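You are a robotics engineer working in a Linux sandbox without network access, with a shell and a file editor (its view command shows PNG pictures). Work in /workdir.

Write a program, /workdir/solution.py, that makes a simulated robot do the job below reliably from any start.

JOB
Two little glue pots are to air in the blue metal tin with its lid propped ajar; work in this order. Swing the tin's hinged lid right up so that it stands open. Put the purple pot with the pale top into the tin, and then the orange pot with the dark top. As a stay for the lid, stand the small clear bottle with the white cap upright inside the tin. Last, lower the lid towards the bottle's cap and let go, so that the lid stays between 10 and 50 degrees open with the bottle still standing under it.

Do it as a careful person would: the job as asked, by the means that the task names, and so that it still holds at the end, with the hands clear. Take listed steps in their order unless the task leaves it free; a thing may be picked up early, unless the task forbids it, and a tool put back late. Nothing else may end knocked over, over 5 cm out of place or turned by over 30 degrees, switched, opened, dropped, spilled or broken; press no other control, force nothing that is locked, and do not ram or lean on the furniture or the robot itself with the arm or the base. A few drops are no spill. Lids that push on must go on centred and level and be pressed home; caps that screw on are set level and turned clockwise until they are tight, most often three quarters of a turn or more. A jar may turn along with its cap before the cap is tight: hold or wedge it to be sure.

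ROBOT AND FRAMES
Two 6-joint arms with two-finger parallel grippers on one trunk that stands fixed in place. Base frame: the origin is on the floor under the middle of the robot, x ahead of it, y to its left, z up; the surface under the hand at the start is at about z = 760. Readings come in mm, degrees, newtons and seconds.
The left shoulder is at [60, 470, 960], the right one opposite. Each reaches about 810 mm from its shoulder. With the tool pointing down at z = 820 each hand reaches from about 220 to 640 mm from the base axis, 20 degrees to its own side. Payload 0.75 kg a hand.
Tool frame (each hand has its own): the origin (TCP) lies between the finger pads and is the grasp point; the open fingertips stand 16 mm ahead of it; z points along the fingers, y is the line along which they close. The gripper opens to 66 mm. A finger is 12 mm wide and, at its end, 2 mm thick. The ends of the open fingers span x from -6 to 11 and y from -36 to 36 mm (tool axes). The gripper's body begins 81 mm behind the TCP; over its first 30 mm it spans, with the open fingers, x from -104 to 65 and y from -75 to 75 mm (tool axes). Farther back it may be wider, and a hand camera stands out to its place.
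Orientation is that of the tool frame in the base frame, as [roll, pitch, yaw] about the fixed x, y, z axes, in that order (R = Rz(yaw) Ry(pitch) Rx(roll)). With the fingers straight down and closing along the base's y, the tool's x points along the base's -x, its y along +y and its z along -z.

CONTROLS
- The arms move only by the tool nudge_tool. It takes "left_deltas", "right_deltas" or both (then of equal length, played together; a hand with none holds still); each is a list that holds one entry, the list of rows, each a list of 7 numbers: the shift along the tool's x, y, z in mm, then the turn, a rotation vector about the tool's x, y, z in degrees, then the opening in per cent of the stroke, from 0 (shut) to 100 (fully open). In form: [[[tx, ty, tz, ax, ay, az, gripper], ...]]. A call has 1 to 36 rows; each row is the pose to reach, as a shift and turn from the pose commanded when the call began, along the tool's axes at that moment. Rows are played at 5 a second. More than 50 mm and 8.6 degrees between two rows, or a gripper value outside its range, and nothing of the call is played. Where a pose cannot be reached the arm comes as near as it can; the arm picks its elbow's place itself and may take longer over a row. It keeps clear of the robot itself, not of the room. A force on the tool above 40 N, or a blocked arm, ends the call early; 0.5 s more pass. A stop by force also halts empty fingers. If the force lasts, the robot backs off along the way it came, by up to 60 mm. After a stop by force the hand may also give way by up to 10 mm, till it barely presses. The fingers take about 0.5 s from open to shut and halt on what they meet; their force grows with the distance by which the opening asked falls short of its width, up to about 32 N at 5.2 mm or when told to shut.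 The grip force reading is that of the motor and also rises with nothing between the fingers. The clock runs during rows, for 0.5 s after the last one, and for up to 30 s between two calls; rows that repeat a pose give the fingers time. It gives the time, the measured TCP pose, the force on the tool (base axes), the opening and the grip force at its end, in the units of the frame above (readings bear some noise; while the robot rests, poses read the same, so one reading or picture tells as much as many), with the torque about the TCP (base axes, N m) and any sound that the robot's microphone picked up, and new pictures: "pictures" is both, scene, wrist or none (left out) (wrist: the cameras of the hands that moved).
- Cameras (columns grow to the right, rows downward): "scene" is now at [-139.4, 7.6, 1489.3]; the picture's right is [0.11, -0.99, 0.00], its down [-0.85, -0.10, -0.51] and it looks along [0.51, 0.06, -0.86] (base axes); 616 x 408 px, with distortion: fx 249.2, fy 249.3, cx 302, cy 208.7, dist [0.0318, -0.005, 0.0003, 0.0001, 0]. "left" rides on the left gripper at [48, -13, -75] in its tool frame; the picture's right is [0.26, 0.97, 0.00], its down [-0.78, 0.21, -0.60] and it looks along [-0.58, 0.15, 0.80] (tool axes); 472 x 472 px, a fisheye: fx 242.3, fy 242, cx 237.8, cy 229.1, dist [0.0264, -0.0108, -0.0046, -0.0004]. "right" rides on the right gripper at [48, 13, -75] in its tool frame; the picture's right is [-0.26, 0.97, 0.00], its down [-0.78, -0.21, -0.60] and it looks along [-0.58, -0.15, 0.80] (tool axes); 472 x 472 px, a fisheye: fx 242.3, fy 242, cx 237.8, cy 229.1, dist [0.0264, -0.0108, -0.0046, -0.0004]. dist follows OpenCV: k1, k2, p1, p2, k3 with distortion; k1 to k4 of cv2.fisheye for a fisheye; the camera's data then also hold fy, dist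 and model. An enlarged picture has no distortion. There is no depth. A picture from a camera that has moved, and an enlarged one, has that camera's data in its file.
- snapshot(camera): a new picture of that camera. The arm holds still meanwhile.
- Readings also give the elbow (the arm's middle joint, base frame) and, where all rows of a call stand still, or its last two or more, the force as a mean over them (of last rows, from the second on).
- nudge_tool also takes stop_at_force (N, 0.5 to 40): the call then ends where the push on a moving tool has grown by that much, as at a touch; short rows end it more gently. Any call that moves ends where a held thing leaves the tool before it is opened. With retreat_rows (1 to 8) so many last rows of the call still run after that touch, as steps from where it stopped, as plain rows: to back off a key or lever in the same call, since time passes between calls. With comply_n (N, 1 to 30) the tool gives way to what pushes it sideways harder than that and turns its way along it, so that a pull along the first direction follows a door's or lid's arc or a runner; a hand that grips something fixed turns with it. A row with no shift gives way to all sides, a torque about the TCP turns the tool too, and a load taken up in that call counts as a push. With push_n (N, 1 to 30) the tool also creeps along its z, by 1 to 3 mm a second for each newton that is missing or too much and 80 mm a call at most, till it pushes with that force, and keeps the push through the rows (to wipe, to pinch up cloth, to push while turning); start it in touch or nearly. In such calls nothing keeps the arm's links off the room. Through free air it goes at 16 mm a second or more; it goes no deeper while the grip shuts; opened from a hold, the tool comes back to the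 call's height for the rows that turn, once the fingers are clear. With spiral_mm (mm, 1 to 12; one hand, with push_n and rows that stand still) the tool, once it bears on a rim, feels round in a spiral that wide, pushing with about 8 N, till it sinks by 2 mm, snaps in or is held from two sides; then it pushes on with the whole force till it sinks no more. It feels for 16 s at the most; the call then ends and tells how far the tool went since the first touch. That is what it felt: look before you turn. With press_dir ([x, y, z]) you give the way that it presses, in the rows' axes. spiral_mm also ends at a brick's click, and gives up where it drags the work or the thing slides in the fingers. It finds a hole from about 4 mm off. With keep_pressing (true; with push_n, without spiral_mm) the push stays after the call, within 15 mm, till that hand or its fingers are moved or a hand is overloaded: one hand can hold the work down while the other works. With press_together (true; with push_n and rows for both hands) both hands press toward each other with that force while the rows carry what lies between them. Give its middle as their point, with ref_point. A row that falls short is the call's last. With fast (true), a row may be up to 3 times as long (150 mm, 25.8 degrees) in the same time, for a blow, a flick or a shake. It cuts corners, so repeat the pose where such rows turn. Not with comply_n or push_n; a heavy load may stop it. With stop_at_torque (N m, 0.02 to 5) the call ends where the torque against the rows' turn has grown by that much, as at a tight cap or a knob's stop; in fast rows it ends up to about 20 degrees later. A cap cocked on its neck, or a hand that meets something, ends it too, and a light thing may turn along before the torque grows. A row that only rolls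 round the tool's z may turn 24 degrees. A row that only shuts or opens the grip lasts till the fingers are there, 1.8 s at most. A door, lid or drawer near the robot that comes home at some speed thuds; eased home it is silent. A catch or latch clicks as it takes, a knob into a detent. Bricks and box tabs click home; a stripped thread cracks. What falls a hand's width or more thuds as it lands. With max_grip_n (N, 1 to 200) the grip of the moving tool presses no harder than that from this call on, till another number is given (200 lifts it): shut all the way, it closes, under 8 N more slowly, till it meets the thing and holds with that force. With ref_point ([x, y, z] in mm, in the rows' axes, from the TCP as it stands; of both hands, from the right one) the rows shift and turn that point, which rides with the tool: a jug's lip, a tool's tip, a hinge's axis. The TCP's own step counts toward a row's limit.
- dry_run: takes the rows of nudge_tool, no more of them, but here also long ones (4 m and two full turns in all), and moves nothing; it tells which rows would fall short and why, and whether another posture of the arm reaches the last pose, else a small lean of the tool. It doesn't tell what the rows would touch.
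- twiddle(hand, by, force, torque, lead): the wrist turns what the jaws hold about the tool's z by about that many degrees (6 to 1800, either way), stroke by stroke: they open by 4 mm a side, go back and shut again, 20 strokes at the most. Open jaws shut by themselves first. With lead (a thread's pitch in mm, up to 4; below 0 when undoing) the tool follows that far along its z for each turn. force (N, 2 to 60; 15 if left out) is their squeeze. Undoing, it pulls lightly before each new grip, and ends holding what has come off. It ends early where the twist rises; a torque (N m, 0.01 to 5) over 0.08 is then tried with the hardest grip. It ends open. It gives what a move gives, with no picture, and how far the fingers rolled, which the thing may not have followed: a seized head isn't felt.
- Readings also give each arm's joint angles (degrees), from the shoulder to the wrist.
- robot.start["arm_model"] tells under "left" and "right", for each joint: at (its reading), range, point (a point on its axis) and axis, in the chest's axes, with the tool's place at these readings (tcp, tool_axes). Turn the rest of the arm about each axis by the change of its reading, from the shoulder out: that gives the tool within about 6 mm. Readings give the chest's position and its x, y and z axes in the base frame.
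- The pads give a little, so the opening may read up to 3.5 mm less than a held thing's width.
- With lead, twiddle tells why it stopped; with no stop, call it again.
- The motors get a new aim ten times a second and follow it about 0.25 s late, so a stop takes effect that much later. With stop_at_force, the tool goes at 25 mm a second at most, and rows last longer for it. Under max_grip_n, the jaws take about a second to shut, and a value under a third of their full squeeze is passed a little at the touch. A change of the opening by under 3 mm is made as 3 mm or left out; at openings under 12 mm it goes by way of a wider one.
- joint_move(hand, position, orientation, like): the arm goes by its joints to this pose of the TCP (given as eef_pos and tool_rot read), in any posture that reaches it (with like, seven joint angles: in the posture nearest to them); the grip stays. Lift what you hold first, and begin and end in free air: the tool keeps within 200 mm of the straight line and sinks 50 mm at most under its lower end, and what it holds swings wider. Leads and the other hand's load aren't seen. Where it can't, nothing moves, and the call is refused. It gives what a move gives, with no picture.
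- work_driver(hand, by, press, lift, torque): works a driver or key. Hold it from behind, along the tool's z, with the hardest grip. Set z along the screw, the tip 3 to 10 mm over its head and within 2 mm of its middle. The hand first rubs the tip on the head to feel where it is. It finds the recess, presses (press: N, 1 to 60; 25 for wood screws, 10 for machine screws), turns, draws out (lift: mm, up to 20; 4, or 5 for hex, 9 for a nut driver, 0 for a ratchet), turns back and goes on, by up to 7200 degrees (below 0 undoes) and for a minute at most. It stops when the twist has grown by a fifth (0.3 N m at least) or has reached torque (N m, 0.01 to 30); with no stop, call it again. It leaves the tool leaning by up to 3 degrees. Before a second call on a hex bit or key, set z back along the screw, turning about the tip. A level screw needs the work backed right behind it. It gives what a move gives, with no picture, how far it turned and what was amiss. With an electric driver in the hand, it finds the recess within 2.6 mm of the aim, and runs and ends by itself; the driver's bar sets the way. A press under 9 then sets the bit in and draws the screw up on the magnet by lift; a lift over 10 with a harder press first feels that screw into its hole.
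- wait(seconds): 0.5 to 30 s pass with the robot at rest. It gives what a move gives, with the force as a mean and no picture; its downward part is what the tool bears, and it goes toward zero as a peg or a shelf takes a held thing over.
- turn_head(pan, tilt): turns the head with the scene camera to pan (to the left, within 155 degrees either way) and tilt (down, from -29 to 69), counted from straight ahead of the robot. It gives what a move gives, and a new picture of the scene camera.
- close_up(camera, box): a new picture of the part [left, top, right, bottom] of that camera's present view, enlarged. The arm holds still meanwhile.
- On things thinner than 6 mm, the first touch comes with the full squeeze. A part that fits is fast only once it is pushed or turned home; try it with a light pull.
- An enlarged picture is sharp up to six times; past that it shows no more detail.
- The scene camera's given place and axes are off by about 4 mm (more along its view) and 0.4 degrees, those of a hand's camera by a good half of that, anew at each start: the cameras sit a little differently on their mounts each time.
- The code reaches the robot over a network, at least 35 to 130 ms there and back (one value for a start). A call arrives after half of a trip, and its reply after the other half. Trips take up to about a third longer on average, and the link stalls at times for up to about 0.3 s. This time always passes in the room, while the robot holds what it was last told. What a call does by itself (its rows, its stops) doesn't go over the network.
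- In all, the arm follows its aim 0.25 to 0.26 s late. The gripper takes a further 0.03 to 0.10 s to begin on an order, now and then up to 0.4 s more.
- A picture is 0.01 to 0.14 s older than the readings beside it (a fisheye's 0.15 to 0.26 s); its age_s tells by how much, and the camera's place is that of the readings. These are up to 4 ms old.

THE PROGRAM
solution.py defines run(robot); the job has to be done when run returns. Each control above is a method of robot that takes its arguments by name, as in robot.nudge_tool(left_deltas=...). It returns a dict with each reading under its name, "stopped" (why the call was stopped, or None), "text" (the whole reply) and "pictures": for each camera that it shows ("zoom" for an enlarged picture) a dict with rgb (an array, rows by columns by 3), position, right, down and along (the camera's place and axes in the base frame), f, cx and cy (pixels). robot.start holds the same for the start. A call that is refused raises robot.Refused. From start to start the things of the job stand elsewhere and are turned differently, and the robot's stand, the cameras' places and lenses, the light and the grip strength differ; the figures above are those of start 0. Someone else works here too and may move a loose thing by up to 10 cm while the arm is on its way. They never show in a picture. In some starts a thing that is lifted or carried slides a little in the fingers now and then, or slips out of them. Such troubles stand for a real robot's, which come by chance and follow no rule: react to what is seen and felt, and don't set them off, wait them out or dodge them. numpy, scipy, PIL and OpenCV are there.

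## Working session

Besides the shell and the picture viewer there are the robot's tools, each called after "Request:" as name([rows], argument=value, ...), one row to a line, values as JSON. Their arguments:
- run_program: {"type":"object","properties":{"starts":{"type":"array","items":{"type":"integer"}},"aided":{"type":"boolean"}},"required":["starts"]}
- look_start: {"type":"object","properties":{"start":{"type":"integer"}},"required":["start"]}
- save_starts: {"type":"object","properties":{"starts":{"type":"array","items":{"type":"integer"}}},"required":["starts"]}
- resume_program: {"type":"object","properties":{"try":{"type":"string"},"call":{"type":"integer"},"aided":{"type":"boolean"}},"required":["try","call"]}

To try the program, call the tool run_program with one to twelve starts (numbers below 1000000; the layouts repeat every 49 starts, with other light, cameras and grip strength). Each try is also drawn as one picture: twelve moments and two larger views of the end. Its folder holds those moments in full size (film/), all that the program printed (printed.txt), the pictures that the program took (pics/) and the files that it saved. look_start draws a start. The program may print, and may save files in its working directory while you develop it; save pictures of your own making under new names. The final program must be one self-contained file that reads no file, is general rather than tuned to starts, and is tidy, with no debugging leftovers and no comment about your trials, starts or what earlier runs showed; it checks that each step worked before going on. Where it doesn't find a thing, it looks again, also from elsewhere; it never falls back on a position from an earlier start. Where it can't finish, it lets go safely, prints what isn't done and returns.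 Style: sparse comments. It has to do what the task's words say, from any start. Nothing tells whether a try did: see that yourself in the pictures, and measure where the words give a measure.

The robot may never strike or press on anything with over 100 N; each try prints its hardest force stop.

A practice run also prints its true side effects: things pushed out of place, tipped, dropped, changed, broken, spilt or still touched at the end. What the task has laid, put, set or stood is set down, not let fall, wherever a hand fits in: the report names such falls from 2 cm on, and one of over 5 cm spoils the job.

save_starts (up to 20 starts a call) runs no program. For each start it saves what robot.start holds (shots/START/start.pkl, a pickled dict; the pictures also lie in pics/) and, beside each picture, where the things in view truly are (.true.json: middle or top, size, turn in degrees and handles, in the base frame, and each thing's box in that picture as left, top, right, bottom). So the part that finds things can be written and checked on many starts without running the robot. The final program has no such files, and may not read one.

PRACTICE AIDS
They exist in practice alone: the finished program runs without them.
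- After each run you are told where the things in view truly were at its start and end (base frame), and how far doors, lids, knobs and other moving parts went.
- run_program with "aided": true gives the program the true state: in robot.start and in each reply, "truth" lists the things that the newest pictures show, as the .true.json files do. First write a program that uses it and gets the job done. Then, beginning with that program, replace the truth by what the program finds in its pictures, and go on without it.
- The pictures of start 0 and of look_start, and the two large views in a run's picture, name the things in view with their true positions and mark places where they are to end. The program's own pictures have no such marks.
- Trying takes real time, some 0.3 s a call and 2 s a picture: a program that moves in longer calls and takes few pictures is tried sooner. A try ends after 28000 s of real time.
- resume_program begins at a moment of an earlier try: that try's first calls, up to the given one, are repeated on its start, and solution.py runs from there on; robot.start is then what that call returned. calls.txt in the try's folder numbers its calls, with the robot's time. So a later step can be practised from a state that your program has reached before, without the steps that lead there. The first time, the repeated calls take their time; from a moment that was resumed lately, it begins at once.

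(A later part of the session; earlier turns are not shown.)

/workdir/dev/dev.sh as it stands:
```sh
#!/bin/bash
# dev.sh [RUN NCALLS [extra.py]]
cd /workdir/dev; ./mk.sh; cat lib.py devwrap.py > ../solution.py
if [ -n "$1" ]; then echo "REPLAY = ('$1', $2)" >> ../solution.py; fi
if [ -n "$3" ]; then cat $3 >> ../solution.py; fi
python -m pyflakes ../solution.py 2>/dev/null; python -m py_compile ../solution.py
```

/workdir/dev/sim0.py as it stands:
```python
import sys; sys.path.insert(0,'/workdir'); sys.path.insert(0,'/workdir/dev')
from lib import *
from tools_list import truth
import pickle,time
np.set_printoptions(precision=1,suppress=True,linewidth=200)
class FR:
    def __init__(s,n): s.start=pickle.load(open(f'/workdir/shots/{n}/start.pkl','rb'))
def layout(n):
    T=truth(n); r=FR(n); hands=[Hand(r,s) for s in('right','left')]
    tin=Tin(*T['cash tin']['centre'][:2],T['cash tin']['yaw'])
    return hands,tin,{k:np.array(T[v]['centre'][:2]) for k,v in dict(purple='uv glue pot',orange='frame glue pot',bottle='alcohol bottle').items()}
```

```bash
cd /workdir/dev && cat p2_view.py
```

```text
class View:
    """A picture with its lens and the camera's frame in the world."""

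    def __init__(self, picture, frame=None):
        self.rgb = np.asarray(picture["rgb"], np.float32)
        axes = np.column_stack([picture["right"], picture["down"], picture["along"]])
        given = rigid(Rotation.from_matrix(axes).as_matrix(), picture["position"])
        self.frame = given if frame is None else frame
        self.focal = np.array([picture["f"], picture.get("fy", picture["f"])], float)
        self.centre = np.array([picture["cx"], picture["cy"]], float)
        self.model, self.k = picture.get("model"), picture.get("dist")
        self.clear = np.zeros(self.rgb.shape[:2], np.float32)
        self.clear[2:-2, 2:-2] = 1

    @property
    def eye(self):
        return self.frame[:3, 3]

    def project(self, points):
        d = (np.asarray(points, float) - self.eye) @ self.frame[:3, :3]
        if self.model == "fisheye":
            r = np.hypot(d[..., 0], d[..., 1]) + 1e-9
            t = np.arctan2(r, d[..., 2])
            bent = np.where(t < 1.0, t * np.polyval([*self.k[3::-1], 1], t * t), 3 * t)
            xy = d[..., :2] * (bent / r)[..., None]
        else:
            xy = d[..., :2] / np.maximum(d[..., 2:], 1e-3)
            if self.model:
                r2 = np.minimum((xy**2).sum(-1, keepdims=True), 4)
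                xy = xy * (1 + r2 * (self.k[0] + r2 * self.k[1]))
        return xy * self.focal + self.centre

    def pixels_per_mm(self, points):
        return self.focal[0] / norm(np.asarray(points) - self.eye)

    def sees(self, points):
        return sample(self.clear, self.project(points)) > 0.99

    def hide(self, points, grow=7):
        """Leave out the part of the picture that a convex body covers."""
        uv = np.clip(self.project(points), -20000, 20000).astype(np.int32)
        hull = cv2.convexHull(uv)
        cv2.fillConvexPoly(self.clear, hull, 0)
        cv2.polylines(self.clear, [hull], True, 0, grow)

    def from_above(self, xs, ys, z):
        """The picture laid onto a level plane, indexed [x, y], and where that is valid."""
        uv = self.project(grid(xs, ys, [z]).reshape(len(xs), len(ys), 3))
        return sample(self.rgb, uv), sample(self.clear, uv) > 0.99


def sample(image, uv):
    flat = np.clip(uv, -1e4, 1e4).reshape(-1, 2).astype(np.float32)
    count, width = len(flat), 1024
    flat = np.pad(flat, ((0, width - count % width), (0, 0))).reshape(-1, width, 2)
    values = cv2.remap(image, flat, None, cv2.INTER_LINEAR)
    return values.reshape(-1, *image.shape[2:])[:count].reshape(uv.shape[:-1] + image.shape[2:])


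def blur(image, sigma):
    return cv2.GaussianBlur(image, (0, 0), sigma)


def peak_offset(before, at, after):
    return np.clip(0.5 * (after - before) / np.maximum(2 * at - before - after, 1e-9), -1, 1)


class BenchMap:
    """The grain of the wooden bench at 1 mm a pixel, against which cameras are located."""
    XS, YS = np.arange(200.0, 510), np.arange(-640.0, 640)

    def __init__(self, views):
        self.camera = views[0].frame
        layers = [self.grain(view, self.YS) for view in views]
        cover = sum(mask for _, mask in layers)
        self.texture = sum(texture for texture, _ in layers) / np.maximum(cover, 1)
        self.wood = np.minimum(cover, 1)

    def grain(self, view, ys):
        rgb, valid = view.from_above(self.XS, ys, BENCH_Z)
        red, _, blue = np.moveaxis(blur(rgb, 1), -1, 0)
        wood = valid & (red > 1.04 * blue) & (red < 2.4 * blue) & (red > 40)
        mask = cv2.erode(wood.astype(np.float32), np.ones((5, 5)))
        light = np.log(rgb.mean(2) + 5) * mask
        fine, broad = (blur(light, s) / (blur(mask, s) + 1e-4) for s in (1, 6))
        return np.clip(fine - broad, -0.06, 0.06) * mask, mask

    def is_bare(self, points):
        return sample(blur(self.wood, 18), (points[:, :2] - [self.XS[0], self.YS[0]])[:, ::-1]) > 0.9

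    def matches(self, view, search, half):
        """Pairs of bench points: where a patch seems to be, and where the map has it."""
        reach = min(1.9 * (view.eye[2] - BENCH_Z) + 60, 1100)
        first, last = np.searchsorted(self.YS, view.eye[1] + np.array([-reach, reach]))
        if last - first < 4 * half:
            return np.zeros((2, 0, 3))
        texture, mask = self.grain(view, self.YS[first:last])
        pairs = []
        for i, j in grid(np.arange(half, len(self.XS) - half, 14), np.arange(first + half, last - half, 14)):
            seems = np.array([self.XS[i], self.YS[j], BENCH_Z])
            own = np.s_[i - half:i + half + 1, j - first - half:j - first + half + 1]
            if norm(seems - view.eye) > reach or mask[own].mean() < 0.85:
                continue
            if self.wood[i - half:i + half + 1, j - half:j + half + 1].mean() < 0.6:
                continue
            a, b = max(0, i - half - search), max(0, j - half - search)
            area = self.texture[a:i + half + search + 1, b:j + half + search + 1]
            score = cv2.matchTemplate(area, texture[own], cv2.TM_CCOEFF_NORMED)
            _, best, _, (v, u) = cv2.minMaxLoc(score)
            if best > 0.45 and 0 < u < score.shape[0] - 1 and 0 < v < score.shape[1] - 1:
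                x = self.XS[a + half + u] + peak_offset(*score[u - 1:u + 2, v])
                y = self.YS[b + half + v] + peak_offset(*score[u, v - 1:v + 2])
                pairs.append((seems, (x, y, BENCH_Z)))
        return np.reshape(pairs, (-1, 2, 3)).swapaxes(0, 1)

    def locate(self, view, search):
        """Gives rays in the camera's axes and the bench points they meet, or None if the grain is not found."""
        view = copy(view)
        for radius, half in ((search, 20), (8, 16), (4, 14)):
            seems, truly = self.matches(view, radius, half)
            if len(seems) < 20:
                return None
            frame, rays = view.frame, (seems - view.eye) @ view.frame[:3, :3]
            x = np.zeros(6)
            for scale in (radius / 3, radius / 8, 0):
                fit = least_squares(lambda x: (on_bench(frame @ from_twist(x), rays) - truly[:, :2]).ravel(),
                                    x, loss="cauchy", f_scale=max(scale, 0.6))
                x = fit.x
            view.frame = frame @ from_twist(x)
        good = norm(fit.fun.reshape(-1, 2)) < 1.2
        if good.sum() < 20 or good.mean() < 0.7:
            return None
        some = np.flatnonzero(good)[np.linspace(0, good.sum() - 1, min(good.sum(), 40)).astype(int)]
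        return rays[some], truly[some]


def on_bench(camera, rays):
    d, eye = rays @ camera[:3, :3].T, camera[:3, 3]
    return eye[:2] + d[:, :2] * (BENCH_Z - eye[2]) / d[:, 2:]


def edge_normals(view, points, tangents):
    uv = view.project(points)
    along = view.project(points + 0.5 * tangents) - uv
    return uv, along[..., ::-1] * [1, -1] / (norm(along)[..., None] + 1e-9)


def fit_edges(view, model, start, slack, reaches, image=None):
    """Move a model's outline onto the picture's edges.

    model(x) gives outline points and tangents; it is shown the first x, too, to settle which are visible.
    Gives x and, for each point, whether it is in view and whether it has found an edge.
    """
    image = blur(np.sqrt(view.rgb) if image is None else image, 0.7).reshape(*view.clear.shape, -1)
    x = start = np.array(start, float)
    for reach in reaches:
        outline = model(x)
        points, tangents = outline(x)
        uv, normal = edge_normals(view, points, tangents)
        scale = view.pixels_per_mm(points)
        span = np.maximum(reach * scale, 2.0)
        steps = span[:, None] * np.linspace(-1, 1, 8 * int(span.max(initial=2) / 2) + 1)
        probes = uv[:, None] + steps[..., None] * normal[:, None]
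        across = normal[:, None] * 0.75
        strength = norm(sum(sample(image, probes + side + across) - sample(image, probes + side - across)
                            for side in np.multiply.outer([-2, 0, 2], across[..., ::-1] * [1, -1]))
                        .reshape(*steps.shape, -1)) / 3
        in_view = (sample(view.clear, probes) > 0.99).all(1)
        best = (strength * (1 - 0.5 * (steps / span[:, None]) ** 2)).argmax(1)
        rows, k = np.arange(len(uv)), np.clip(best, 1, steps.shape[1] - 2)
        offset = steps[rows, k] + peak_offset(*(strength[rows, k + d] for d in (-1, 0, 1))) * np.diff(steps)[:, 0]
        found = in_view & (best == k) & (strength[rows, k] > 0.3)
        edge = uv + offset[:, None] * normal
        weight = found * np.minimum(strength[rows, k], 1)

        def misses(x):
            return ((view.project(outline(x)[0]) - edge) * normal).sum(1)

        for _ in range(3):
            robust = weight / np.hypot(1, misses(x) / np.maximum(span / 3, 0.8))
            x = least_squares(lambda x: np.r_[misses(x) * robust, (x - start) / slack], x, max_nfev=8).x
    return x, in_view, found & (np.abs(misses(x)) < np.maximum(1.2 * scale, 1.2))


def line_points(a, b, spacing, trim=2.0):
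    a, b = np.array(a, float), np.array(b, float)
    length = norm(b - a)
    t = np.linspace(trim, length - trim, max(2, round(length / spacing)))
    return np.stack([a + np.outer(t, b - a) / length, np.tile((b - a) / length, (len(t), 1))])


def box_outline(box, eye, spacing):
    """Points and tangents on the silhouette of a box, seen from eye in the box's own frame."""
    facing = np.array([eye < box[0], eye > box[1]])
    parts = [np.zeros((2, 0, 3))]
    for axis in range(3):
        i, j = (axis + 1) % 3, (axis + 2) % 3
        for a, b in grid([0, 1], [0, 1]):
            if facing[a, i] != facing[b, j] and box[1, axis] - box[0, axis] > 8:
                ends = box.copy()
                ends[:, i], ends[:, j] = box[a, i], box[b, j]
                parts.append(line_points(*ends, spacing))
    return np.concatenate(parts, 1)


def behind_box(box, eye, points):
    with np.errstate(divide="ignore", invalid="ignore"):
        t = (box[:, None] - eye) / (points - eye)
    enter, leave = t.min(0).max(1), t.max(0).min(1)
    return (enter < leave) & (leave > 0) & (enter < 1 - 1 / norm(points - eye))


def tin_outline(tin, eye):
    """The edges that show from eye: a function of the tin's state, and each point's part."""
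    body, lid = tin.body(), tin.lid()
    body_eye, lid_eye = (apply(np.linalg.inv(T), [eye])[0] for T in (body, lid))
    parts = {"lid": box_outline(LID_BOX, lid_eye, 7), "tab": box_outline(TAB_BOX, lid_eye, 2.5)}
    parts["tab"] = parts["tab"][:, parts["tab"][0, :, 1] > TAB_BOX[0, 1] + 1]
    if lid_eye[2] > 0.2 * norm(lid_eye):
        parts["label"] = box_outline(LABEL_BOX, lid_eye, 5)
    walls = []
    for axis, sign in grid([0, 1], [-1, 1]):
        ends = np.array([-TIN_HALF + 10, TIN_HALF - 10])
        ends[:, axis] = sign * TIN_HALF[axis]
        if sign * body_eye[axis] > TIN_HALF[axis] + 15:
            walls.append(line_points(*np.c_[ends, [BENCH_Z + 1] * 2], 14))
        if tin.angle > 8:
            walls.append(line_points(*np.c_[ends, [TIN_RIM_Z] * 2], 7))
    if walls:
        parts["body"] = np.concatenate(walls, 1)
    names = np.concatenate([[name] * part.shape[1] for name, part in parts.items()])
    local = np.concatenate(list(parts.values()), 1)

    def outline(state):
        frames = np.where((names == "body")[:, None, None], state.body(), state.lid())
        points, tangents = (frames[:, :3, :3] @ local[..., None])[..., 0]
        return points + frames[:, :3, 3], tangents

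    world = outline(tin)[0]
    in_lid, in_body = (apply(np.linalg.inv(T), world) for T in (lid, body))
    hidden = behind_box(LID_BOX + [[0, 0, 0.8], [0, 0, -0.8]], lid_eye, in_lid) & (names != "lid")
    hidden |= behind_box(TAB_BOX + [[-1], [1]], lid_eye, in_lid) & (names != "tab")
    hidden |= behind_box(TIN_BOX + [[1], [-1]], body_eye, in_body)
    names, local = names[~hidden], local[:, ~hidden]
    return outline, names


def fit_tin(view, tin, pivot, slack, reaches):
    """Refine a tin, which may also seem to lie higher and be tipped about a pivot.

    Gives the tin, its seeming rise and, for each part in view, the share of its outline that was found.
    """
    names = []

    def model(x):
        outline, names[:] = tin_outline(Tin(*x[:4]), view.eye)

        def tipped(x):
            points, tangents = outline(Tin(*x[:4]))
            return apply(from_twist(np.r_[0, 0, x[4:], 0]), points - pivot) + pivot, tangents
        return tipped

    x, in_view, found = fit_edges(view, model, [*astuple(tin), 0, 0, 0], np.array(slack), reaches)
    parts = {str(name): in_view & (np.array(names) == name) for name in set(names)} | {"all": in_view}
    return Tin(*x[:4].tolist()), x[4], {name: float(found[part].mean()) for name, part in parts.items() if part.sum() >= 8}


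def fit_near_tin(view, guess, pivot):
    slack, fits = [2, 2, 0.5, 0.4 if guess.is_ajar() else 0.01, 0.8, 0.2, 0.2], []
    for reaches in (5, 3, 1.5, 1.5), (3, 1.5), (9, 5, 3, 1.5), (7, 4, 2, 1.5):
        tin, rise, shares = fit_tin(view, guess, pivot, slack, reaches)
        fits.append((shares.get("all", 0), tin, rise))
        if fits[-1][0] > 0.92:
            break
    return max(fits, key=lambda fit: fit[0])


def fit_distant_tin(view, guess):
    """Refine a rough guess. Gives the tin and a score up to 1."""
    middle = np.array([guess.x, guess.y, TIN_RIM_Z])
    tin, rise, shares = fit_tin(view, guess, middle, [20, 20, 10, 10 if guess.angle else 0.01, 5, 0.2, 0.2], (14, 8, 4, 2))
    x, y, _ = [tin.x, tin.y, 0] - rise * (middle - view.eye) / (middle - view.eye)[2]
    angle = tin.angle if tin.is_ajar() else LID_OPEN * (tin.angle > 90)
    sight = apply(np.linalg.inv(tin.lid()), [view.eye])[0] - TAB_PINCH
    marks = [shares.get(part, 1) + 0.3 for part in ("tab", "label") if abs(sight[2]) > 0.2 * norm(sight)]
    return Tin(x, y, tin.yaw, angle), min([shares.get("all", 0)] + marks)


def blueness(rgb):
    red, green, blue = np.moveaxis(rgb + 8, -1, 0)
    return np.clip((np.log(blue / red) - 0.25) / 0.25, 0, 1) * (green > 0.95 * red)


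def is_tin_place(xy):
    return (np.abs(np.subtract(xy, [450, 0])) < [190, 440]).all(-1)


def shut_tin_guesses(view, count=3):
    """Places where a blue rectangle of the lid's size, with a label in its middle, lies; each both ways round."""
    step = 4.0
    xs, ys = np.arange(120, 800, step), np.arange(-720, 720, step)
    rgb, _ = view.from_above(xs, ys, HINGE_Z + LID_BOX[1, 2])
    light = np.log(rgb[..., 2] + 20)
    blue = blueness(rgb) * np.exp(-blur(np.abs(light - blur(light, 1.5)), 1) / 0.1)
    blue *= np.clip(rgb[..., 2] / np.percentile(rgb[..., 2], 60), 0, 1)
    offsets = grid(*[np.arange(-42, 43) * step] * 2).reshape(85, 85, 2)
    yaws, scores = np.arange(0, 180, 4.0), []
    for yaw in yaws:
        local = np.abs(Tin(0, 0, yaw).local(offsets))
        out = (local - TIN_HALF).max(-1)
        label = (local < (LABEL_BOX[1, :2] - LABEL_BOX[0, :2]) / 2).all(-1)
        zones = ((out < -16) & ~label, 0.6), ((out < 0) & (out >= -16), 0.8), ((out >= 0) & (out < 16), -0.8), (label, -0.4)
        scores.append(cv2.filter2D(blue.astype(np.float32), -1, sum(w * z / z.sum() for z, w in zones)))
    scores, guesses = np.array(scores), []
    scores[:, ~is_tin_place(grid(xs, ys)).reshape(len(xs), -1)] = -9
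    for _ in range(count):
        k, i, j = np.unravel_index(scores.argmax(), scores.shape)
        guesses.append([Tin(xs[i], ys[j], yaws[k]), Tin(xs[i], ys[j], yaws[k] - 180)])
        scores[:, max(0, i - 12):i + 12, max(0, j - 12):j + 12] = -9
    return guesses


def shifted_tin_guesses(view, tin, count=4):
    """Places near a tin's last one where its outline lies on edges."""
    image = blur(np.log(view.rgb + 20), 1)
    slopes = [np.clip(cv2.Sobel(image, -1, *d) / 0.3, -1, 1) for d in ((1, 0), (0, 1))]
    spread = 3 * view.pixels_per_mm([tin.x, tin.y, TIN_RIM_Z])
    edges = [blur(norm(np.cos(a) * slopes[0] + np.sin(a) * slopes[1]).astype(np.float32), spread)
             for a in np.arange(8) * np.pi / 8]
    edges = np.array(edges) - np.mean(edges, 0)
    outline, _ = tin_outline(tin, view.eye)
    shifts, guesses = grid(*[np.arange(-114.0, 115, 6)] * 2, [0]), []
    for yaw in tin.yaw + np.arange(-30, 31, 3):
        points, tangents = outline(replace(tin, yaw=yaw))
        sector = np.round(bearing(edge_normals(view, points, tangents)[1]) / 22.5).astype(int) % 8
        u, v = np.moveaxis(np.clip(view.project(points + shifts[:, None]), 0, np.array(image.shape[1::-1]) - 1).astype(int), -1, 0)
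        score = edges[sector, v, u].mean(1)
        dx, dy, _ = shifts[score.argmax()]
        guesses.append((score.max(), Tin(tin.x + dx, tin.y + dy, yaw, tin.angle)))
    return [guess for _, guess in sorted(guesses, key=lambda pair: -pair[0])[:count]]


def find_tops(view, thing, low, high, floor_z):
    """Places within a rectangle where the thing's round top shows: (score, foot), the best first."""
    if (high <= low).any():
        return []
    logs = np.log(view.rgb + 10)
    hue = (logs.min(2) if thing.rim_hue is None else logs @ thing.rim_hue).astype(np.float32)
    border, r = 25, thing.top_radius
    xs, ys = (np.arange(a - border, b + border + 0.5) for a, b in zip(low, high))
    points = grid(xs, ys, [floor_z + thing.height]).reshape(len(xs), len(ys), 3)
    hue = blur(hue, max(0.3, 0.35 * view.pixels_per_mm(points[::10, ::10]).max()))
    flat = np.where(view.sees(points), sample(hue, view.project(points)), np.float32("nan"))

    def at(radius, direction):
        dx, dy = radius * direction[:2] + border
        size = len(ys) - 2 * border, len(xs) - 2 * border
        return cv2.warpAffine(flat, np.array([[1, 0, -dy], [0, 1, -dx]]), size)

    total, count = 0, 0
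    for d in turn(2, np.arange(0, 360, 15))[..., 0]:
        if thing.rim_hue is None:
            contrast = (np.minimum(at(r - 1.3, d), at(r - 7, d)) - at(r + 1.3, d)) / 0.15
        else:
            rim = at(r + 0.8, d)
            contrast = np.minimum(rim - np.maximum(at(r - 2, d), at(r - 8, d)), 2 * (rim - at(r + 6, d) + 0.03)) / 0.1
        total, count = total + np.tanh(np.nan_to_num(contrast)), count + np.isfinite(contrast)
    score, found = total / np.maximum(count, 16), []
    smooth = np.pad(blur(score, 1.0), 1, "edge")
    while len(found) < 3 and score.max() > 0.25:
        i, j = np.unravel_index(np.where(score > 0.25, smooth[1:-1, 1:-1], -1).argmax(), score.shape)
        offset = peak_offset(*smooth[i:i + 3, j + 1]), peak_offset(*smooth[i + 1, j:j + 3])
        found.append((float(score[i, j]), np.r_[np.add(low, (i, j)) + offset, floor_z]))
        score[max(0, i - 20):i + 20, max(0, j - 20):j + 20] = 0
    return sorted(found, key=lambda hit: -hit[0])


def bottle_outline(eye):
    """Points and tangents on the bottle's edges that show from eye, all in the bottle's own frame."""
    outward = turn(2, np.arange(0, 360, 10))[..., 0]
    parts = []
    for radius, low, high in BOTTLE_PARTS:
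        facing = outward @ eye > radius
        arcs = [(low, facing | (eye[2] < low))] + [(high, facing | (eye[2] > high))] * (radius < THING_RADIUS)
        for height, shows in arcs:
            parts.append(np.stack([(radius - 0.3) * outward + [0, 0, height], outward @ turn(2, 90).T])[:, shows])
        if norm(eye[:2]) > 2 * radius:
            for side in (-1, 1):
                edge = radius * turn(2, bearing(eye) + side * np.degrees(np.arccos(radius / norm(eye[:2]))))[:, 0]
                parts.append(line_points(edge + [0, 0, low], edge + [0, 0, high], 2.5))
    return np.concatenate(parts, 1)


def fit_bottle(view, frame, slack, reaches):
    """Refine the bottle's frame; slack is a twist in its own axes. Gives it and the share of edges found."""
    def model(x):
        points, tangents = bottle_outline(apply(np.linalg.inv(frame @ from_twist(x)), [view.eye])[0])
        return lambda x: (apply(frame @ from_twist(x), points), tangents @ (frame @ from_twist(x))[:3, :3].T)

    x, in_view, found = fit_edges(view, model, np.zeros(6), np.array(slack), reaches)
    return frame @ from_twist(x), found.sum() / max(in_view.sum(), 0.5 * len(found))
```

```bash
cd /workdir/dev && ./dev.sh && cat sw2.py && cat sw.py && cat t19.py
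```

```text
from replay import *
import re,glob
for d in sorted(sum((glob.glob(f'/workdir/runs/{p}*') for p in sys.argv[1:]),[])):
    run=d.split('/')[-1]
    L=open(d+'/log.txt').read().split('\n'); st,log=pickle.load(open(d+'/log.pkl','rb'))
    V=replay(run); T={}; TT={}
    for i,(n,k,r) in enumerate(log,1):
        T=dict(T)
        for t in r.get('truth') or []: T[t['name']]=t
        TT[i]=T
    tr=lambda i: Tin(*TT[i]['cash tin']['centre'][:2],TT[i]['cash tin']['yaw'],TT[i]['cash tin lid']['now'])
    for l in L:
        m=re.match(r'(\d+) wrist tin Tin\((.*?)\) (\S+)',l)
        if m: c=int(m.group(1)); est=Tin(*map(float,m.group(2).split(','))); rise=float(m.group(3))
        if ' swing ' in l: sw=l.split(' swing ')[1]
        if 'at tab' in l:
            n=int(l.split()[0]); h=V[c][3]; t0=tr(c); out=[]
            while n<=len(log) and log[n-1][0]=='nudge_tool':
                h.reading=log[n-1][2]; t=tr(n)
                tin=Tin(est.x+t.x-t0.x,est.y+t.y-t0.y,est.yaw+t.yaw-t0.yaw,t.angle)
                p=apply(np.linalg.inv(h.frame()),apply(tin.lid(),[(-25,183.5,1),(25,183.5,1)]))-TIP
                q=apply(np.linalg.inv(tin.lid()),apply(h.frame(),[TIP-[0,0,5]]))[0]
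                out.append(f"{t.angle:.0f}: d={-p[0,2]:.1f},{-p[1,2]:.1f} x={p[:,0].mean():.1f} (y{q[1]:.0f} z{q[2]:.0f})"); 
                if len(out)>1 and (h.opening>52 or h.opening<45): out.pop(); break
                n+=1
            print(run[4:],re.sub(' +',' ',sw)[:14],' | '.join(out[1:]),flush=True)
import sys,re,glob
# summary of lid swings: tin motion in its own frame
import numpy as np
for d in sorted(sum((glob.glob(f'/workdir/runs/{p}*') for p in sys.argv[1:]),[])):
    try: L=open(d+'/log.txt').read().split('\n')
    except: continue
    tin=None; ang=None; cur=None
    for l in L:
        m=re.search(r'T cash tin \[(.*?), (.*?), .*?\] (\S+)',l)
        if m: tin=np.array([float(x) for x in m.groups()])
        m2=re.search(r'T cash tin lid (\S+)',l)
        if m2: ang=float(m2.group(1))
        if ' swing ' in l: sw=l.split(' swing ')[1]
        if 'at tab' in l: cur=dict(t0=tin,tr=[],sw=sw,miss=l.split('at tab')[1],a0=ang,n=int(l.split()[0]),steps={})
        if cur and (m or m2): cur['steps'][int(l.split()[0])]=(ang,tin)
        if cur and (re.match(r'\d+ lid ',l) or 'Trouble' in l): cur['end']=l.split(' ',1)[1]
        if cur and 'scene tin' in l:
            a=np.radians(cur['t0'][2]); R=np.array([[np.cos(a),np.sin(a)],[-np.sin(a),np.cos(a)]])
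            print(d.split('/')[-1][4:],cur['n'],int(cur['t0'][2]),cur['sw'],'|',' '.join(f"{an:.0f}:({(R@(t-cur['t0'])[:2])[0]:.0f},{(R@(t-cur['t0'])[:2])[1]:.0f},{t[2]-cur['t0'][2]:.0f})" for an,t in cur['steps'].values()),'|',cur.get('end','')[-40:]); cur=None
from sim0 import *
import lib; lib.LOG=lambda *a:None
class J(Job):
    def __init__(s,n):
        s.hands,s.tin,P=layout(n); s.things=job_things(); s.bottle=s.things[-1]; s.middle=s.tin.y
        for t,k in zip(s.things,('purple','orange','bottle')): t.foot=np.r_[P[k],760.]
        for h in s.hands: h.pose=h.rest
        class B:
            def is_bare(_,p): return p[:,1]>-470
        s.bench=B()
if __name__=='__main__':
  for n in map(int,sys.argv[1:]):
    j=J(n); out=[]; t0=time.time()
    sw=lambda:'%.1f'%min([s.cost for s in plan_swings(j.hands,j.tin,104,j.surroundings())],default=99)
    s0=sw()
    for t in j.things:
        c=j.carries(t)
        if c and c[0].leave.feet[2]==760: out.append(f'early {t.name[0]} {c[0].cost:.1f}{c[0].hand.side[0]} {t.foot[:2]}->{c[0].leave.feet[:2]}'); t.foot=c[0].leave.feet
    if out: out.append(f'swing {s0}->{sw()}')
    j.tin.angle=105.
    for t in j.things:
        c=j.carries(t)
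        out.append(f'{c[0].cost:.1f}{c[0].hand.side[0]}{"" if c[0].leave.feet[2]>760 else "R"}' if c else 'NONE'); t.foot=c[0].leave.feet
    print(n,int(j.tin.yaw),*out,'t%.0f'%(time.time()-t0),flush=True)
```

Request:
run_program(starts=[164,165,173,182,191,155,157,167,186,195], aided=true)

```text
start 164: the program ran to its end; ended at 316 s after 139 calls; force stops 0; side effects: none; picture: runs/018_start164/film.png
truly, at the start (base frame, mm): cash tin lid middle [428.0, -61.0, 832.0], turned to -0.0 degrees (shut 0.0, open 105.0); uv glue pot middle [436.0, -333.0, 769.0], turned 94.0 degrees; cash tin middle [427.0, -60.0, 795.0], turned 56.0 degrees; frame glue pot middle [303.0, -276.0, 769.0], turned 89.0 degrees; alcohol bottle middle [404.0, 141.0, 808.0], turned 68.0 degrees; lid middle [404.0, 141.0, 852.0], turned 68.0 degrees; steel screw dish middle [550.0, -400.0, 767.0], turned 90.0 degrees; screen heating plate plug middle [565.0, 220.0, 802.0], turned 90.0 degrees
truly, at the end (base frame, mm): cash tin lid middle [416.0, -64.0, 862.0], turned to 19.6 degrees (shut 0.0, open 105.0); uv glue pot middle [418.0, -67.0, 773.0], turned 66.0 degrees; cash tin middle [419.0, -67.0, 795.0], turned 51.0 degrees; frame glue pot middle [406.0, -112.0, 773.0], turned 90.0 degrees; nylon spudger middle [330.0, 650.0, 762.0], turned 90.0 degrees; opening pick middle [402.0, 650.0, 760.0], turned 90.0 degrees; uv curing lamp plug middle [565.0, 520.0, 802.0], turned 90.0 degrees; opening pick middle [402.0, 710.0, 760.0], turned 90.0 degrees; wireless charging pad plug middle [565.0, 370.0, 802.0], turned 90.0 degrees; steel screw dish middle [550.0, -400.0, 767.0], turned 90.0 degrees; ultrasonic bath plug middle [565.0, 710.0,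 802.0], turned 90.0 degrees
truly, parts that move: cash tin lid turns from 0 (shut) to 105 (open) degrees: -0 at the start, -0 to 105 on the way, 19.6 at the end; parts box lid turns from 0 (shut) to 150 (open) degrees: -0 at the start, -0 to -0 on the way, -0 at the end; blower bulb slides from 0 (shut) to 14 (open) mm: -0 at the start, -0 to -0 on the way, -0 at the end; purple tweezers leg turns from 0 (shut) to 1 (open) degrees: -0 at the start, -0 to -0 on the way, -0 at the end; black swivel cap turns from 0 (shut) to 360 (open) degrees: -2.8 at the start, -2.8 to -2.8 on the way, -2.8 at the end
Not done: []

start 165: the program ran to its end; ended at 353 s after 159 calls; force stops 0; side effects: none; picture: runs/018_start165/film.png
truly, at the start (base frame, mm): cash tin lid middle [471.0, -51.0, 832.0], turned to -0.0 degrees (shut 0.0, open 105.0); uv glue pot middle [351.0, -369.0, 769.0], turned -173.0 degrees; cash tin middle [471.0, -52.0, 795.0], turned -161.0 degrees; frame glue pot middle [457.0, -267.0, 769.0], turned 166.0 degrees; alcohol bottle middle [413.0, 179.0, 808.0], turned 22.0 degrees; lid middle [413.0, 179.0, 852.0], turned 22.0 degrees
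truly, at the end (base frame, mm): cash tin lid middle [474.0, -56.0, 857.0], turned to 16.4 degrees (shut 0.0, open 105.0); uv glue pot middle [476.0, -55.0, 773.0], turned -173.0 degrees; cash tin middle [473.0, -53.0, 795.0], turned -161.0 degrees; frame glue pot middle [438.0, -86.0, 773.0], turned 120.0 degrees; alcohol bottle middle [418.0, -34.0, 812.0], turned 8.0 degrees; nylon spudger middle [330.0, 700.0, 762.0], turned 90.0 degrees; uv curing lamp plug middle [565.0, 570.0, 802.0], turned 90.0 degrees; wireless charging pad plug middle [565.0, 420.0, 802.0], turned 90.0 degrees; opening pick middle [402.0, 700.0, 760.0], turned 90.0 degrees; opening pick middle [402.0, 760.0, 760.0], turned 90.0 degrees; steel screw dish middle [550.0, -350.0, 767.0], turned 90.0 degrees
truly, parts that move: cash tin lid turns from 0 (shut) to 105 (open) degrees: -0 at the start, -0 to 105 on the way, 16.4 at the end; parts box lid turns from 0 (shut) to 150 (open) degrees: -0 at the start, -0 to -0 on the way, -0 at the end; blower bulb slides from 0 (shut) to 14 (open) mm: -0 at the start, -0 to -0 on the way, -0 at the end; steel tweezers leg turns from 0 (shut) to 1 (open) degrees: -0 at the start, -0 to -0 on the way, -0 at the end; purple tweezers leg turns from 0 (shut) to 1 (open) degrees: -0 at the start, -0 to -0 on the way, -0 at the end; black swivel cap turns from 0 (shut) to 360 (open) degrees: -2.8 at the start, -2.8 to -2.8 on the way, -2.8 at the end; parts box latch turns from 0 (shut) to 80 (open) degrees: -0 at the start, -0 to -0 on the way, -0 at the end
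Trouble: the tin is not where it was
Not done: []

start 173: the program ran to its end; ended at 310 s after 139 calls; force stops 0; side effects: none; picture: runs/018_start173/film.png
truly, at the start (base frame, mm): cash tin lid middle [462.0, -14.0, 832.0], turned to -0.0 degrees (shut 0.0, open 105.0); uv glue pot middle [325.0, -300.0, 769.0], turned -100.0 degrees; cash tin middle [463.0, -15.0, 795.0], turned -143.0 degrees; frame glue pot middle [303.0, -208.0, 769.0], turned -2.0 degrees; alcohol bottle middle [406.0, 169.0, 808.0], turned -159.0 degrees; lid middle [406.0, 169.0, 852.0], turned -159.0 degrees
truly, at the end (base frame, mm): cash tin lid middle [465.0, -14.0, 854.0], turned to 14.3 degrees (shut 0.0, open 105.0); uv glue pot middle [402.0, -42.0, 773.0], turned -86.0 degrees; cash tin middle [464.0, -13.0, 795.0], turned -141.0 degrees; alcohol bottle middle [429.0, 27.0, 812.0], turned -158.0 degrees; uv curing lamp plug middle [565.0, 570.0, 802.0], turned 90.0 degrees; wireless charging pad plug middle [565.0, 420.0, 802.0], turned 90.0 degrees; nylon spudger middle [330.0, 700.0, 762.0], turned 90.0 degrees; opening pick middle [401.0, 700.0, 760.0], turned 90.0 degrees; opening pick middle [401.0, 760.0, 760.0], turned 90.0 degrees; screen heating plate plug middle [565.0, 270.0, 802.0], turned 90.0 degrees; steel screw dish middle [550.0, -350.0, 767.0], turned 90.0 degrees
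truly, parts that move: cash tin lid turns from 0 (shut) to 105 (open) degrees: -0 at the start, -0 to 98.3 on the way, 14.3 at the end; parts box lid turns from 0 (shut) to 150 (open) degrees: -0 at the start, -0 to -0 on the way, -0 at the end; purple tweezers leg turns from 0 (shut) to 1 (open) degrees: -0 at the start, -0 to -0 on the way, -0 at the end; blower bulb slides from 0 (shut) to 14 (open) mm: -0 at the start, -0 to -0 on the way, -0 at the end; black swivel cap turns from 0 (shut) to 360 (open) degrees: -2.8 at the start, -2.8 to -2.8 on the way, -2.8 at the end; parts box latch turns from 0 (shut) to 80 (open) degrees: -0 at the start, -0 to -0 on the way, -0 at the end
Trouble: the left hand has lost its hold
Not done: []

start 182: the program ran to its end; ended at 336 s after 157 calls; force stops 0; side effects: none; picture: runs/018_start182/film.png
truly, at the start (base frame, mm): cash tin lid middle [410.0, -74.0, 832.0], turned to -0.0 degrees (shut 0.0, open 105.0); uv glue pot middle [271.0, -313.0, 769.0], turned -161.0 degrees; cash tin middle [409.0, -73.0, 795.0], turned 61.0 degrees; frame glue pot middle [375.0, -364.0, 769.0], turned -34.0 degrees; alcohol bottle middle [387.0, 112.0, 808.0], turned -122.0 degrees; lid middle [387.0, 112.0, 852.0], turned -122.0 degrees; steel screw dish middle [550.0, -400.0, 767.0], turned 90.0 degrees; screen heating plate plug middle [565.0, 220.0, 802.0], turned 90.0 degrees
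truly, at the end (base frame, mm): cash tin lid middle [405.0, -71.0, 862.0], turned to 19.6 degrees (shut 0.0, open 105.0); uv glue pot middle [414.0, -101.0, 773.0], turned -161.0 degrees; cash tin middle [408.0, -73.0, 795.0], turned 61.0 degrees; frame glue pot middle [375.0, -132.0, 773.0], turned -17.0 degrees; alcohol bottle middle [444.0, -41.0, 812.0], turned -122.0 degrees; nylon spudger middle [330.0, 650.0, 762.0], turned 90.0 degrees; opening pick middle [402.0, 650.0, 760.0], turned 90.0 degrees; uv curing lamp plug middle [565.0, 520.0, 802.0], turned 90.0 degrees; wireless charging pad plug middle [565.0, 370.0, 802.0], turned 90.0 degrees; opening pick middle [402.0, 710.0, 760.0], turned 90.0 degrees; steel screw dish middle [550.0, -400.0, 767.0], turned 90.0 degrees; ultrasonic bath plug middle [565.0, 710.0, 802.0], turned 90.0 degrees
truly, parts that move: cash tin lid turns from 0 (shut) to 105 (open) degrees: -0 at the start, -0 to 105 on the way, 19.6 at the end; parts box lid turns from 0 (shut) to 150 (open) degrees: -0 at the start, -0 to -0 on the way, -0 at the end; blower bulb slides from 0 (shut) to 14 (open) mm: -0 at the start, -0 to -0 on the way, -0 at the end; steel tweezers leg turns from 0 (shut) to 1 (open) degrees: -0 at the start, -0 to -0 on the way, -0 at the end; black swivel cap turns from 0 (shut) to 360 (open) degrees: -2.8 at the start, -2.8 to -2.8 on the way, -2.8 at the end; purple tweezers leg turns from 0 (shut) to 1 (open) degrees: -0 at the start, -0 to -0 on the way, -0 at the end
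Trouble: the right hand has lost its hold
Not done: []

start 191: the program ran to its end; ended at 309 s after 139 calls; force stops 0; side effects: none; picture: runs/018_start191/film.png
truly, at the start (base frame, mm): cash tin lid middle [421.0, -67.0, 832.0], turned to -0.0 degrees (shut 0.0, open 105.0); uv glue pot middle [331.0, -249.0, 769.0], turned 108.0 degrees; cash tin middle [420.0, -66.0, 795.0], turned 56.0 degrees; frame glue pot middle [344.0, -331.0, 769.0], turned 23.0 degrees; alcohol bottle middle [397.0, 137.0, 808.0], turned -157.0 degrees; lid middle [397.0, 137.0, 852.0], turned -157.0 degrees; steel screw dish middle [550.0, -400.0, 767.0], turned 90.0 degrees; screen heating plate plug middle [565.0, 220.0, 802.0], turned 90.0 degrees
truly, at the end (base frame, mm): cash tin lid middle [416.0, -67.0, 862.0], turned to 19.7 degrees (shut 0.0, open 105.0); uv glue pot middle [406.0, -87.0, 773.0], turned 79.0 degrees; cash tin middle [419.0, -69.0, 795.0], turned 55.0 degrees; nylon spudger middle [330.0, 650.0, 762.0], turned 90.0 degrees; opening pick middle [402.0, 650.0, 760.0], turned 90.0 degrees; uv curing lamp plug middle [565.0, 520.0, 802.0], turned 90.0 degrees; opening pick middle [402.0, 710.0, 760.0], turned 90.0 degrees; wireless charging pad plug middle [565.0, 370.0, 802.0], turned 90.0 degrees; steel screw dish middle [550.0, -400.0, 767.0], turned 90.0 degrees; ultrasonic bath plug middle [565.0, 710.0, 802.0], turned 90.0 degrees
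truly, parts that move: cash tin lid turns from 0 (shut) to 105 (open) degrees: -0 at the start, -0 to 105 on the way, 19.7 at the end; parts box lid turns from 0 (shut) to 150 (open) degrees: -0 at the start, -0 to -0 on the way, -0 at the end; blower bulb slides from 0 (shut) to 14 (open) mm: -0 at the start, -0 to -0 on the way, -0 at the end; black swivel cap turns from 0 (shut) to 360 (open) degrees: -2.8 at the start, -2.8 to -2.8 on the way, -2.8 at the end; purple tweezers leg turns from 0 (shut) to 1 (open) degrees: -0 at the start, -0 to -0 on the way, -0 at the end
Not done: []

start 155: the program ran to its end; ended at 313 s after 140 calls; force stops 0; side effects: none; picture: runs/018_start155/film.png
truly, at the start (base frame, mm): cash tin lid middle [429.0, -72.0, 832.0], turned to -0.0 degrees (shut 0.0, open 105.0); uv glue pot middle [412.0, -400.0, 769.0], turned 52.0 degrees; cash tin middle [428.0, -73.0, 795.0], turned 136.0 degrees; frame glue pot middle [415.0, -280.0, 769.0], turned -76.0 degrees; alcohol bottle middle [403.0, 125.0, 808.0], turned 67.0 degrees; lid middle [403.0, 125.0, 852.0], turned 67.0 degrees; steel screw dish middle [550.0, -400.0, 767.0], turned 90.0 degrees; screen heating plate plug middle [565.0, 220.0, 802.0], turned 90.0 degrees
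truly, at the end (base frame, mm): cash tin lid middle [425.0, -76.0, 862.0], turned to 19.6 degrees (shut 0.0, open 105.0); uv glue pot middle [439.0, -58.0, 773.0], turned 52.0 degrees; cash tin middle [428.0, -73.0, 795.0], turned 136.0 degrees; frame glue pot middle [459.0, -104.0, 773.0], turned -46.0 degrees; alcohol bottle middle [374.0, 1.0, 812.0], turned 83.0 degrees; nylon spudger middle [330.0, 650.0, 762.0], turned 90.0 degrees; opening pick middle [402.0, 650.0, 760.0], turned 90.0 degrees; uv curing lamp plug middle [565.0, 520.0, 802.0], turned 90.0 degrees; opening pick middle [402.0, 710.0, 760.0], turned 90.0 degrees; wireless charging pad plug middle [565.0, 370.0, 802.0], turned 90.0 degrees; steel screw dish middle [550.0, -400.0, 767.0], turned 90.0 degrees; ultrasonic bath plug middle [565.0, 710.0, 802.0], turned 90.0 degrees
truly, parts that move: cash tin lid turns from 0 (shut) to 105 (open) degrees: -0 at the start, -0 to 105 on the way, 19.6 at the end; parts box lid turns from 0 (shut) to 150 (open) degrees: -0 at the start, -0 to -0 on the way, -0 at the end; blower bulb slides from 0 (shut) to 14 (open) mm: -0 at the start, -0 to -0 on the way, -0 at the end; purple tweezers leg turns from 0 (shut) to 1 (open) degrees: -0 at the start, -0 to -0 on the way, -0 at the end; black swivel cap turns from 0 (shut) to 360 (open) degrees: -2.8 at the start, -2.8 to -2.8 on the way, -2.8 at the end
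Not done: []

start 157: the program ran to its end; ended at 467 s after 211 calls; force stops 0; side effects: none; picture: runs/018_start157/film.png
truly, at the start (base frame, mm): cash tin lid middle [447.0, -27.0, 832.0], turned to -0.0 degrees (shut 0.0, open 105.0); uv glue pot middle [303.0, -277.0, 769.0], turned 119.0 degrees; cash tin middle [447.0, -28.0, 795.0], turned 162.0 degrees; frame glue pot middle [346.0, -215.0, 769.0], turned 99.0 degrees; alcohol bottle middle [421.0, 131.0, 808.0], turned 101.0 degrees; lid middle [421.0, 131.0, 852.0], turned 101.0 degrees; screen heating plate plug middle [565.0, 220.0, 802.0], turned 90.0 degrees
truly, at the end (base frame, mm): cash tin lid middle [443.0, -26.0, 862.0], turned to 19.9 degrees (shut 0.0, open 105.0); uv glue pot middle [445.0, -25.0, 773.0], turned 75.0 degrees; cash tin middle [445.0, -22.0, 795.0], turned 162.0 degrees; frame glue pot middle [359.0, 2.0, 773.0], turned -46.0 degrees; alcohol bottle middle [406.0, 6.0, 812.0], turned 116.0 degrees; nylon spudger middle [330.0, 650.0, 762.0], turned 90.0 degrees; opening pick middle [401.0, 650.0, 760.0], turned 90.0 degrees; uv curing lamp plug middle [565.0, 520.0, 802.0], turned 90.0 degrees; wireless charging pad plug middle [565.0, 370.0, 802.0], turned 90.0 degrees; opening pick middle [401.0, 710.0, 760.0], turned 90.0 degrees; steel screw dish middle [550.0, -400.0, 767.0], turned 90.0 degrees; ultrasonic bath plug middle [565.0, 710.0, 802.0], turned 90.0 degrees
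truly, parts that move: cash tin lid turns from 0 (shut) to 105 (open) degrees: -0 at the start, -0 to 105 on the way, 19.9 at the end; parts box lid turns from 0 (shut) to 150 (open) degrees: -0 at the start, -0 to -0 on the way, -0 at the end; blower bulb slides from 0 (shut) to 14 (open) mm: -0 at the start, -0 to -0 on the way, -0 at the end; steel tweezers leg turns from 0 (shut) to 1 (open) degrees: -0 at the start, -0 to -0 on the way, -0 at the end; black swivel cap turns from 0 (shut) to 360 (open) degrees: -2.8 at the start, -2.8 to -2.8 on the way, -2.8 at the end; parts box latch turns from 0 (shut) to 80 (open) degrees: -0 at the start, -0 to -0 on the way, -0 at the end; purple tweezers leg turns from 0 (shut) to 1 (open) degrees: -0 at the start, -0 to -0 on the way, -0 at the end
Not done: []

start 167: the program ran to its end; ended at 320 s after 149 calls; force stops 0; side effects: none; picture: runs/018_start167/film.png
truly, at the start (base frame, mm): cash tin lid middle [429.0, -17.0, 832.0], turned to -0.0 degrees (shut 0.0, open 105.0); uv glue pot middle [458.0, -316.0, 769.0], turned 35.0 degrees; cash tin middle [430.0, -18.0, 795.0], turned -116.0 degrees; frame glue pot middle [475.0, -204.0, 769.0], turned -108.0 degrees; alcohol bottle middle [390.0, 171.0, 808.0], turned 145.0 degrees; lid middle [390.0, 171.0, 852.0], turned 145.0 degrees
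truly, at the end (base frame, mm): cash tin lid middle [432.0, -18.0, 857.0], turned to 16.7 degrees (shut 0.0, open 105.0); uv glue pot middle [419.0, -38.0, 773.0], turned -13.0 degrees; cash tin middle [429.0, -16.0, 795.0], turned -116.0 degrees; frame glue pot middle [446.0, 53.0, 773.0], turned -91.0 degrees; alcohol bottle middle [408.0, 17.0, 812.0], turned 161.0 degrees; nylon spudger middle [330.0, 700.0, 762.0], turned 90.0 degrees; uv curing lamp plug middle [565.0, 570.0, 802.0], turned 90.0 degrees; wireless charging pad plug middle [565.0, 420.0, 802.0], turned 90.0 degrees; opening pick middle [402.0, 700.0, 760.0], turned 90.0 degrees; opening pick middle [402.0, 760.0, 760.0], turned 90.0 degrees; steel screw dish middle [550.0, -350.0, 767.0], turned 90.0 degrees
truly, parts that move: cash tin lid turns from 0 (shut) to 105 (open) degrees: -0 at the start, -0 to 105 on the way, 16.7 at the end; parts box lid turns from 0 (shut) to 150 (open) degrees: -0 at the start, -0 to -0 on the way, -0 at the end; purple tweezers leg turns from 0 (shut) to 1 (open) degrees: -0 at the start, -0 to -0 on the way, -0 at the end; blower bulb slides from 0 (shut) to 14 (open) mm: -0 at the start, -0 to -0 on the way, -0 at the end
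Trouble: the purple pot is not where it should be
Not done: []

start 186: the program ran to its end; ended at 331 s after 156 calls; force stops 0; side effects: none; picture: runs/018_start186/film.png
truly, at the start (base frame, mm): cash tin lid middle [459.0, -136.0, 832.0], turned to -0.0 degrees (shut 0.0, open 105.0); uv glue pot middle [314.0, -304.0, 769.0], turned -128.0 degrees; cash tin middle [458.0, -136.0, 795.0], turned 98.0 degrees; frame glue pot middle [322.0, -197.0, 769.0], turned -168.0 degrees; alcohol bottle middle [416.0, 131.0, 808.0], turned 151.0 degrees; uv curing lamp plug middle [565.0, 520.0, 802.0], turned 90.0 degrees; wireless charging pad plug middle [565.0, 370.0, 802.0], turned 90.0 degrees; opening pick middle [401.0, 650.0, 760.0], turned 90.0 degrees; nylon spudger middle [330.0, 650.0, 762.0], turned 90.0 degrees; uv curing lamp cord middle [637.0, 485.0, 778.0]; ultrasonic bath plug middle [565.0, 710.0, 802.0], turned 90.0 degrees; opening pick middle [401.0, 710.0, 760.0], turned 90.0 degrees; lid middle [416.0, 131.0, 852.0], turned 151.0 degrees; screen heating plate plug middle [565.0, 220.0, 802.0], turned 90.0 degrees; wireless charging pad cord middle [638.0, 334.0, 778.0]
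truly, at the end (base frame, mm): cash tin lid middle [452.0, -138.0, 867.0], turned to 23.7 degrees (shut 0.0, open 105.0); uv glue pot middle [498.0, -153.0, 773.0], turned -104.0 degrees; cash tin middle [458.0, -137.0, 795.0], turned 98.0 degrees; frame glue pot middle [456.0, -116.0, 773.0], turned 176.0 degrees; alcohol bottle middle [444.0, -49.0, 812.0], turned 137.0 degrees; nylon spudger middle [330.0, 650.0, 762.0], turned 90.0 degrees; opening pick middle [401.0, 650.0, 760.0], turned 90.0 degrees; uv curing lamp plug middle [565.0, 520.0, 802.0], turned 90.0 degrees; opening pick middle [401.0, 710.0, 760.0], turned 90.0 degrees; wireless charging pad plug middle [565.0, 370.0, 802.0], turned 90.0 degrees; steel screw dish middle [550.0, -400.0, 767.0], turned 90.0 degrees; ultrasonic bath plug middle [565.0, 710.0, 802.0], turned 90.0 degrees
truly, parts that move: cash tin lid turns from 0 (shut) to 105 (open) degrees: -0 at the start, -0 to 105 on the way, 23.7 at the end; parts box lid turns from 0 (shut) to 150 (open) degrees: -0 at the start, -0 to -0 on the way, -0 at the end; blower bulb slides from 0 (shut) to 14 (open) mm: -0 at the start, -0 to -0 on the way, -0 at the end; purple tweezers leg turns from 0 (shut) to 1 (open) degrees: -0 at the start, -0 to -0 on the way, -0 at the end; green swivel cap turns from 0 (shut) to 360 (open) degrees: -2.9 at the start, -2.9 to -2.9 on the way, -2.9 at the end; black swivel cap turns from 0 (shut) to 360 (open) degrees: -2.8 at the start, -2.8 to -2.8 on the way, -2.8 at the end
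Not done: []

start 195: the program ran to its end; ended at 361 s after 156 calls; force stops 0; side effects: none; picture: runs/018_start195/film.png
truly, at the start (base frame, mm): cash tin lid middle [445.0, 187.0, 832.0], turned to -0.0 degrees (shut 0.0, open 105.0); uv glue pot middle [329.0, -69.0, 769.0], turned 115.0 degrees; cash tin middle [445.0, 188.0, 795.0], turned 19.0 degrees; frame glue pot middle [477.0, -102.0, 769.0], turned -22.0 degrees; alcohol bottle middle [398.0, 450.0, 808.0], turned 47.0 degrees; lid middle [398.0, 450.0, 852.0], turned 47.0 degrees; screen heating plate plug middle [565.0, 520.0, 802.0], turned 90.0 degrees; steel screw dish middle [550.0, -100.0, 767.0], turned 90.0 degrees
truly, at the end (base frame, mm): cash tin lid middle [445.0, 192.0, 861.0], turned to 19.5 degrees (shut 0.0, open 105.0); uv glue pot middle [414.0, 139.0, 773.0], turned 99.0 degrees; cash tin middle [446.0, 188.0, 795.0], turned 19.0 degrees; frame glue pot middle [398.0, 191.0, 773.0], turned -37.0 degrees; alcohol bottle middle [450.0, 171.0, 812.0], turned 17.0 degrees; screen heating plate plug middle [565.0, 520.0, 802.0], turned 90.0 degrees; wireless charging pad plug middle [565.0, 670.0, 802.0], turned 90.0 degrees; lid middle [450.0, 171.0, 856.0], turned 17.0 degrees
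truly, parts that move: cash tin lid turns from 0 (shut) to 105 (open) degrees: -0 at the start, -0 to 105 on the way, 19.5 at the end; parts box lid turns from 0 (shut) to 150 (open) degrees: -0 at the start, -0 to -0 on the way, -0 at the end; black swivel cap turns from 0 (shut) to 360 (open) degrees: -2.8 at the start, -2.8 to -2.8 on the way, -2.8 at the end; blower bulb slides from 0 (shut) to 14 (open) mm: -0 at the start, -0 to -0 on the way, -0 at the end; purple tweezers leg turns from 0 (shut) to 1 (open) degrees: -0 at the start, -0 to -0 on the way, -0 at the end; parts box latch turns from 0 (shut) to 80 (open) degrees: -0 at the start, -0 to -0 on the way, -0 at the end
Not done: []
```

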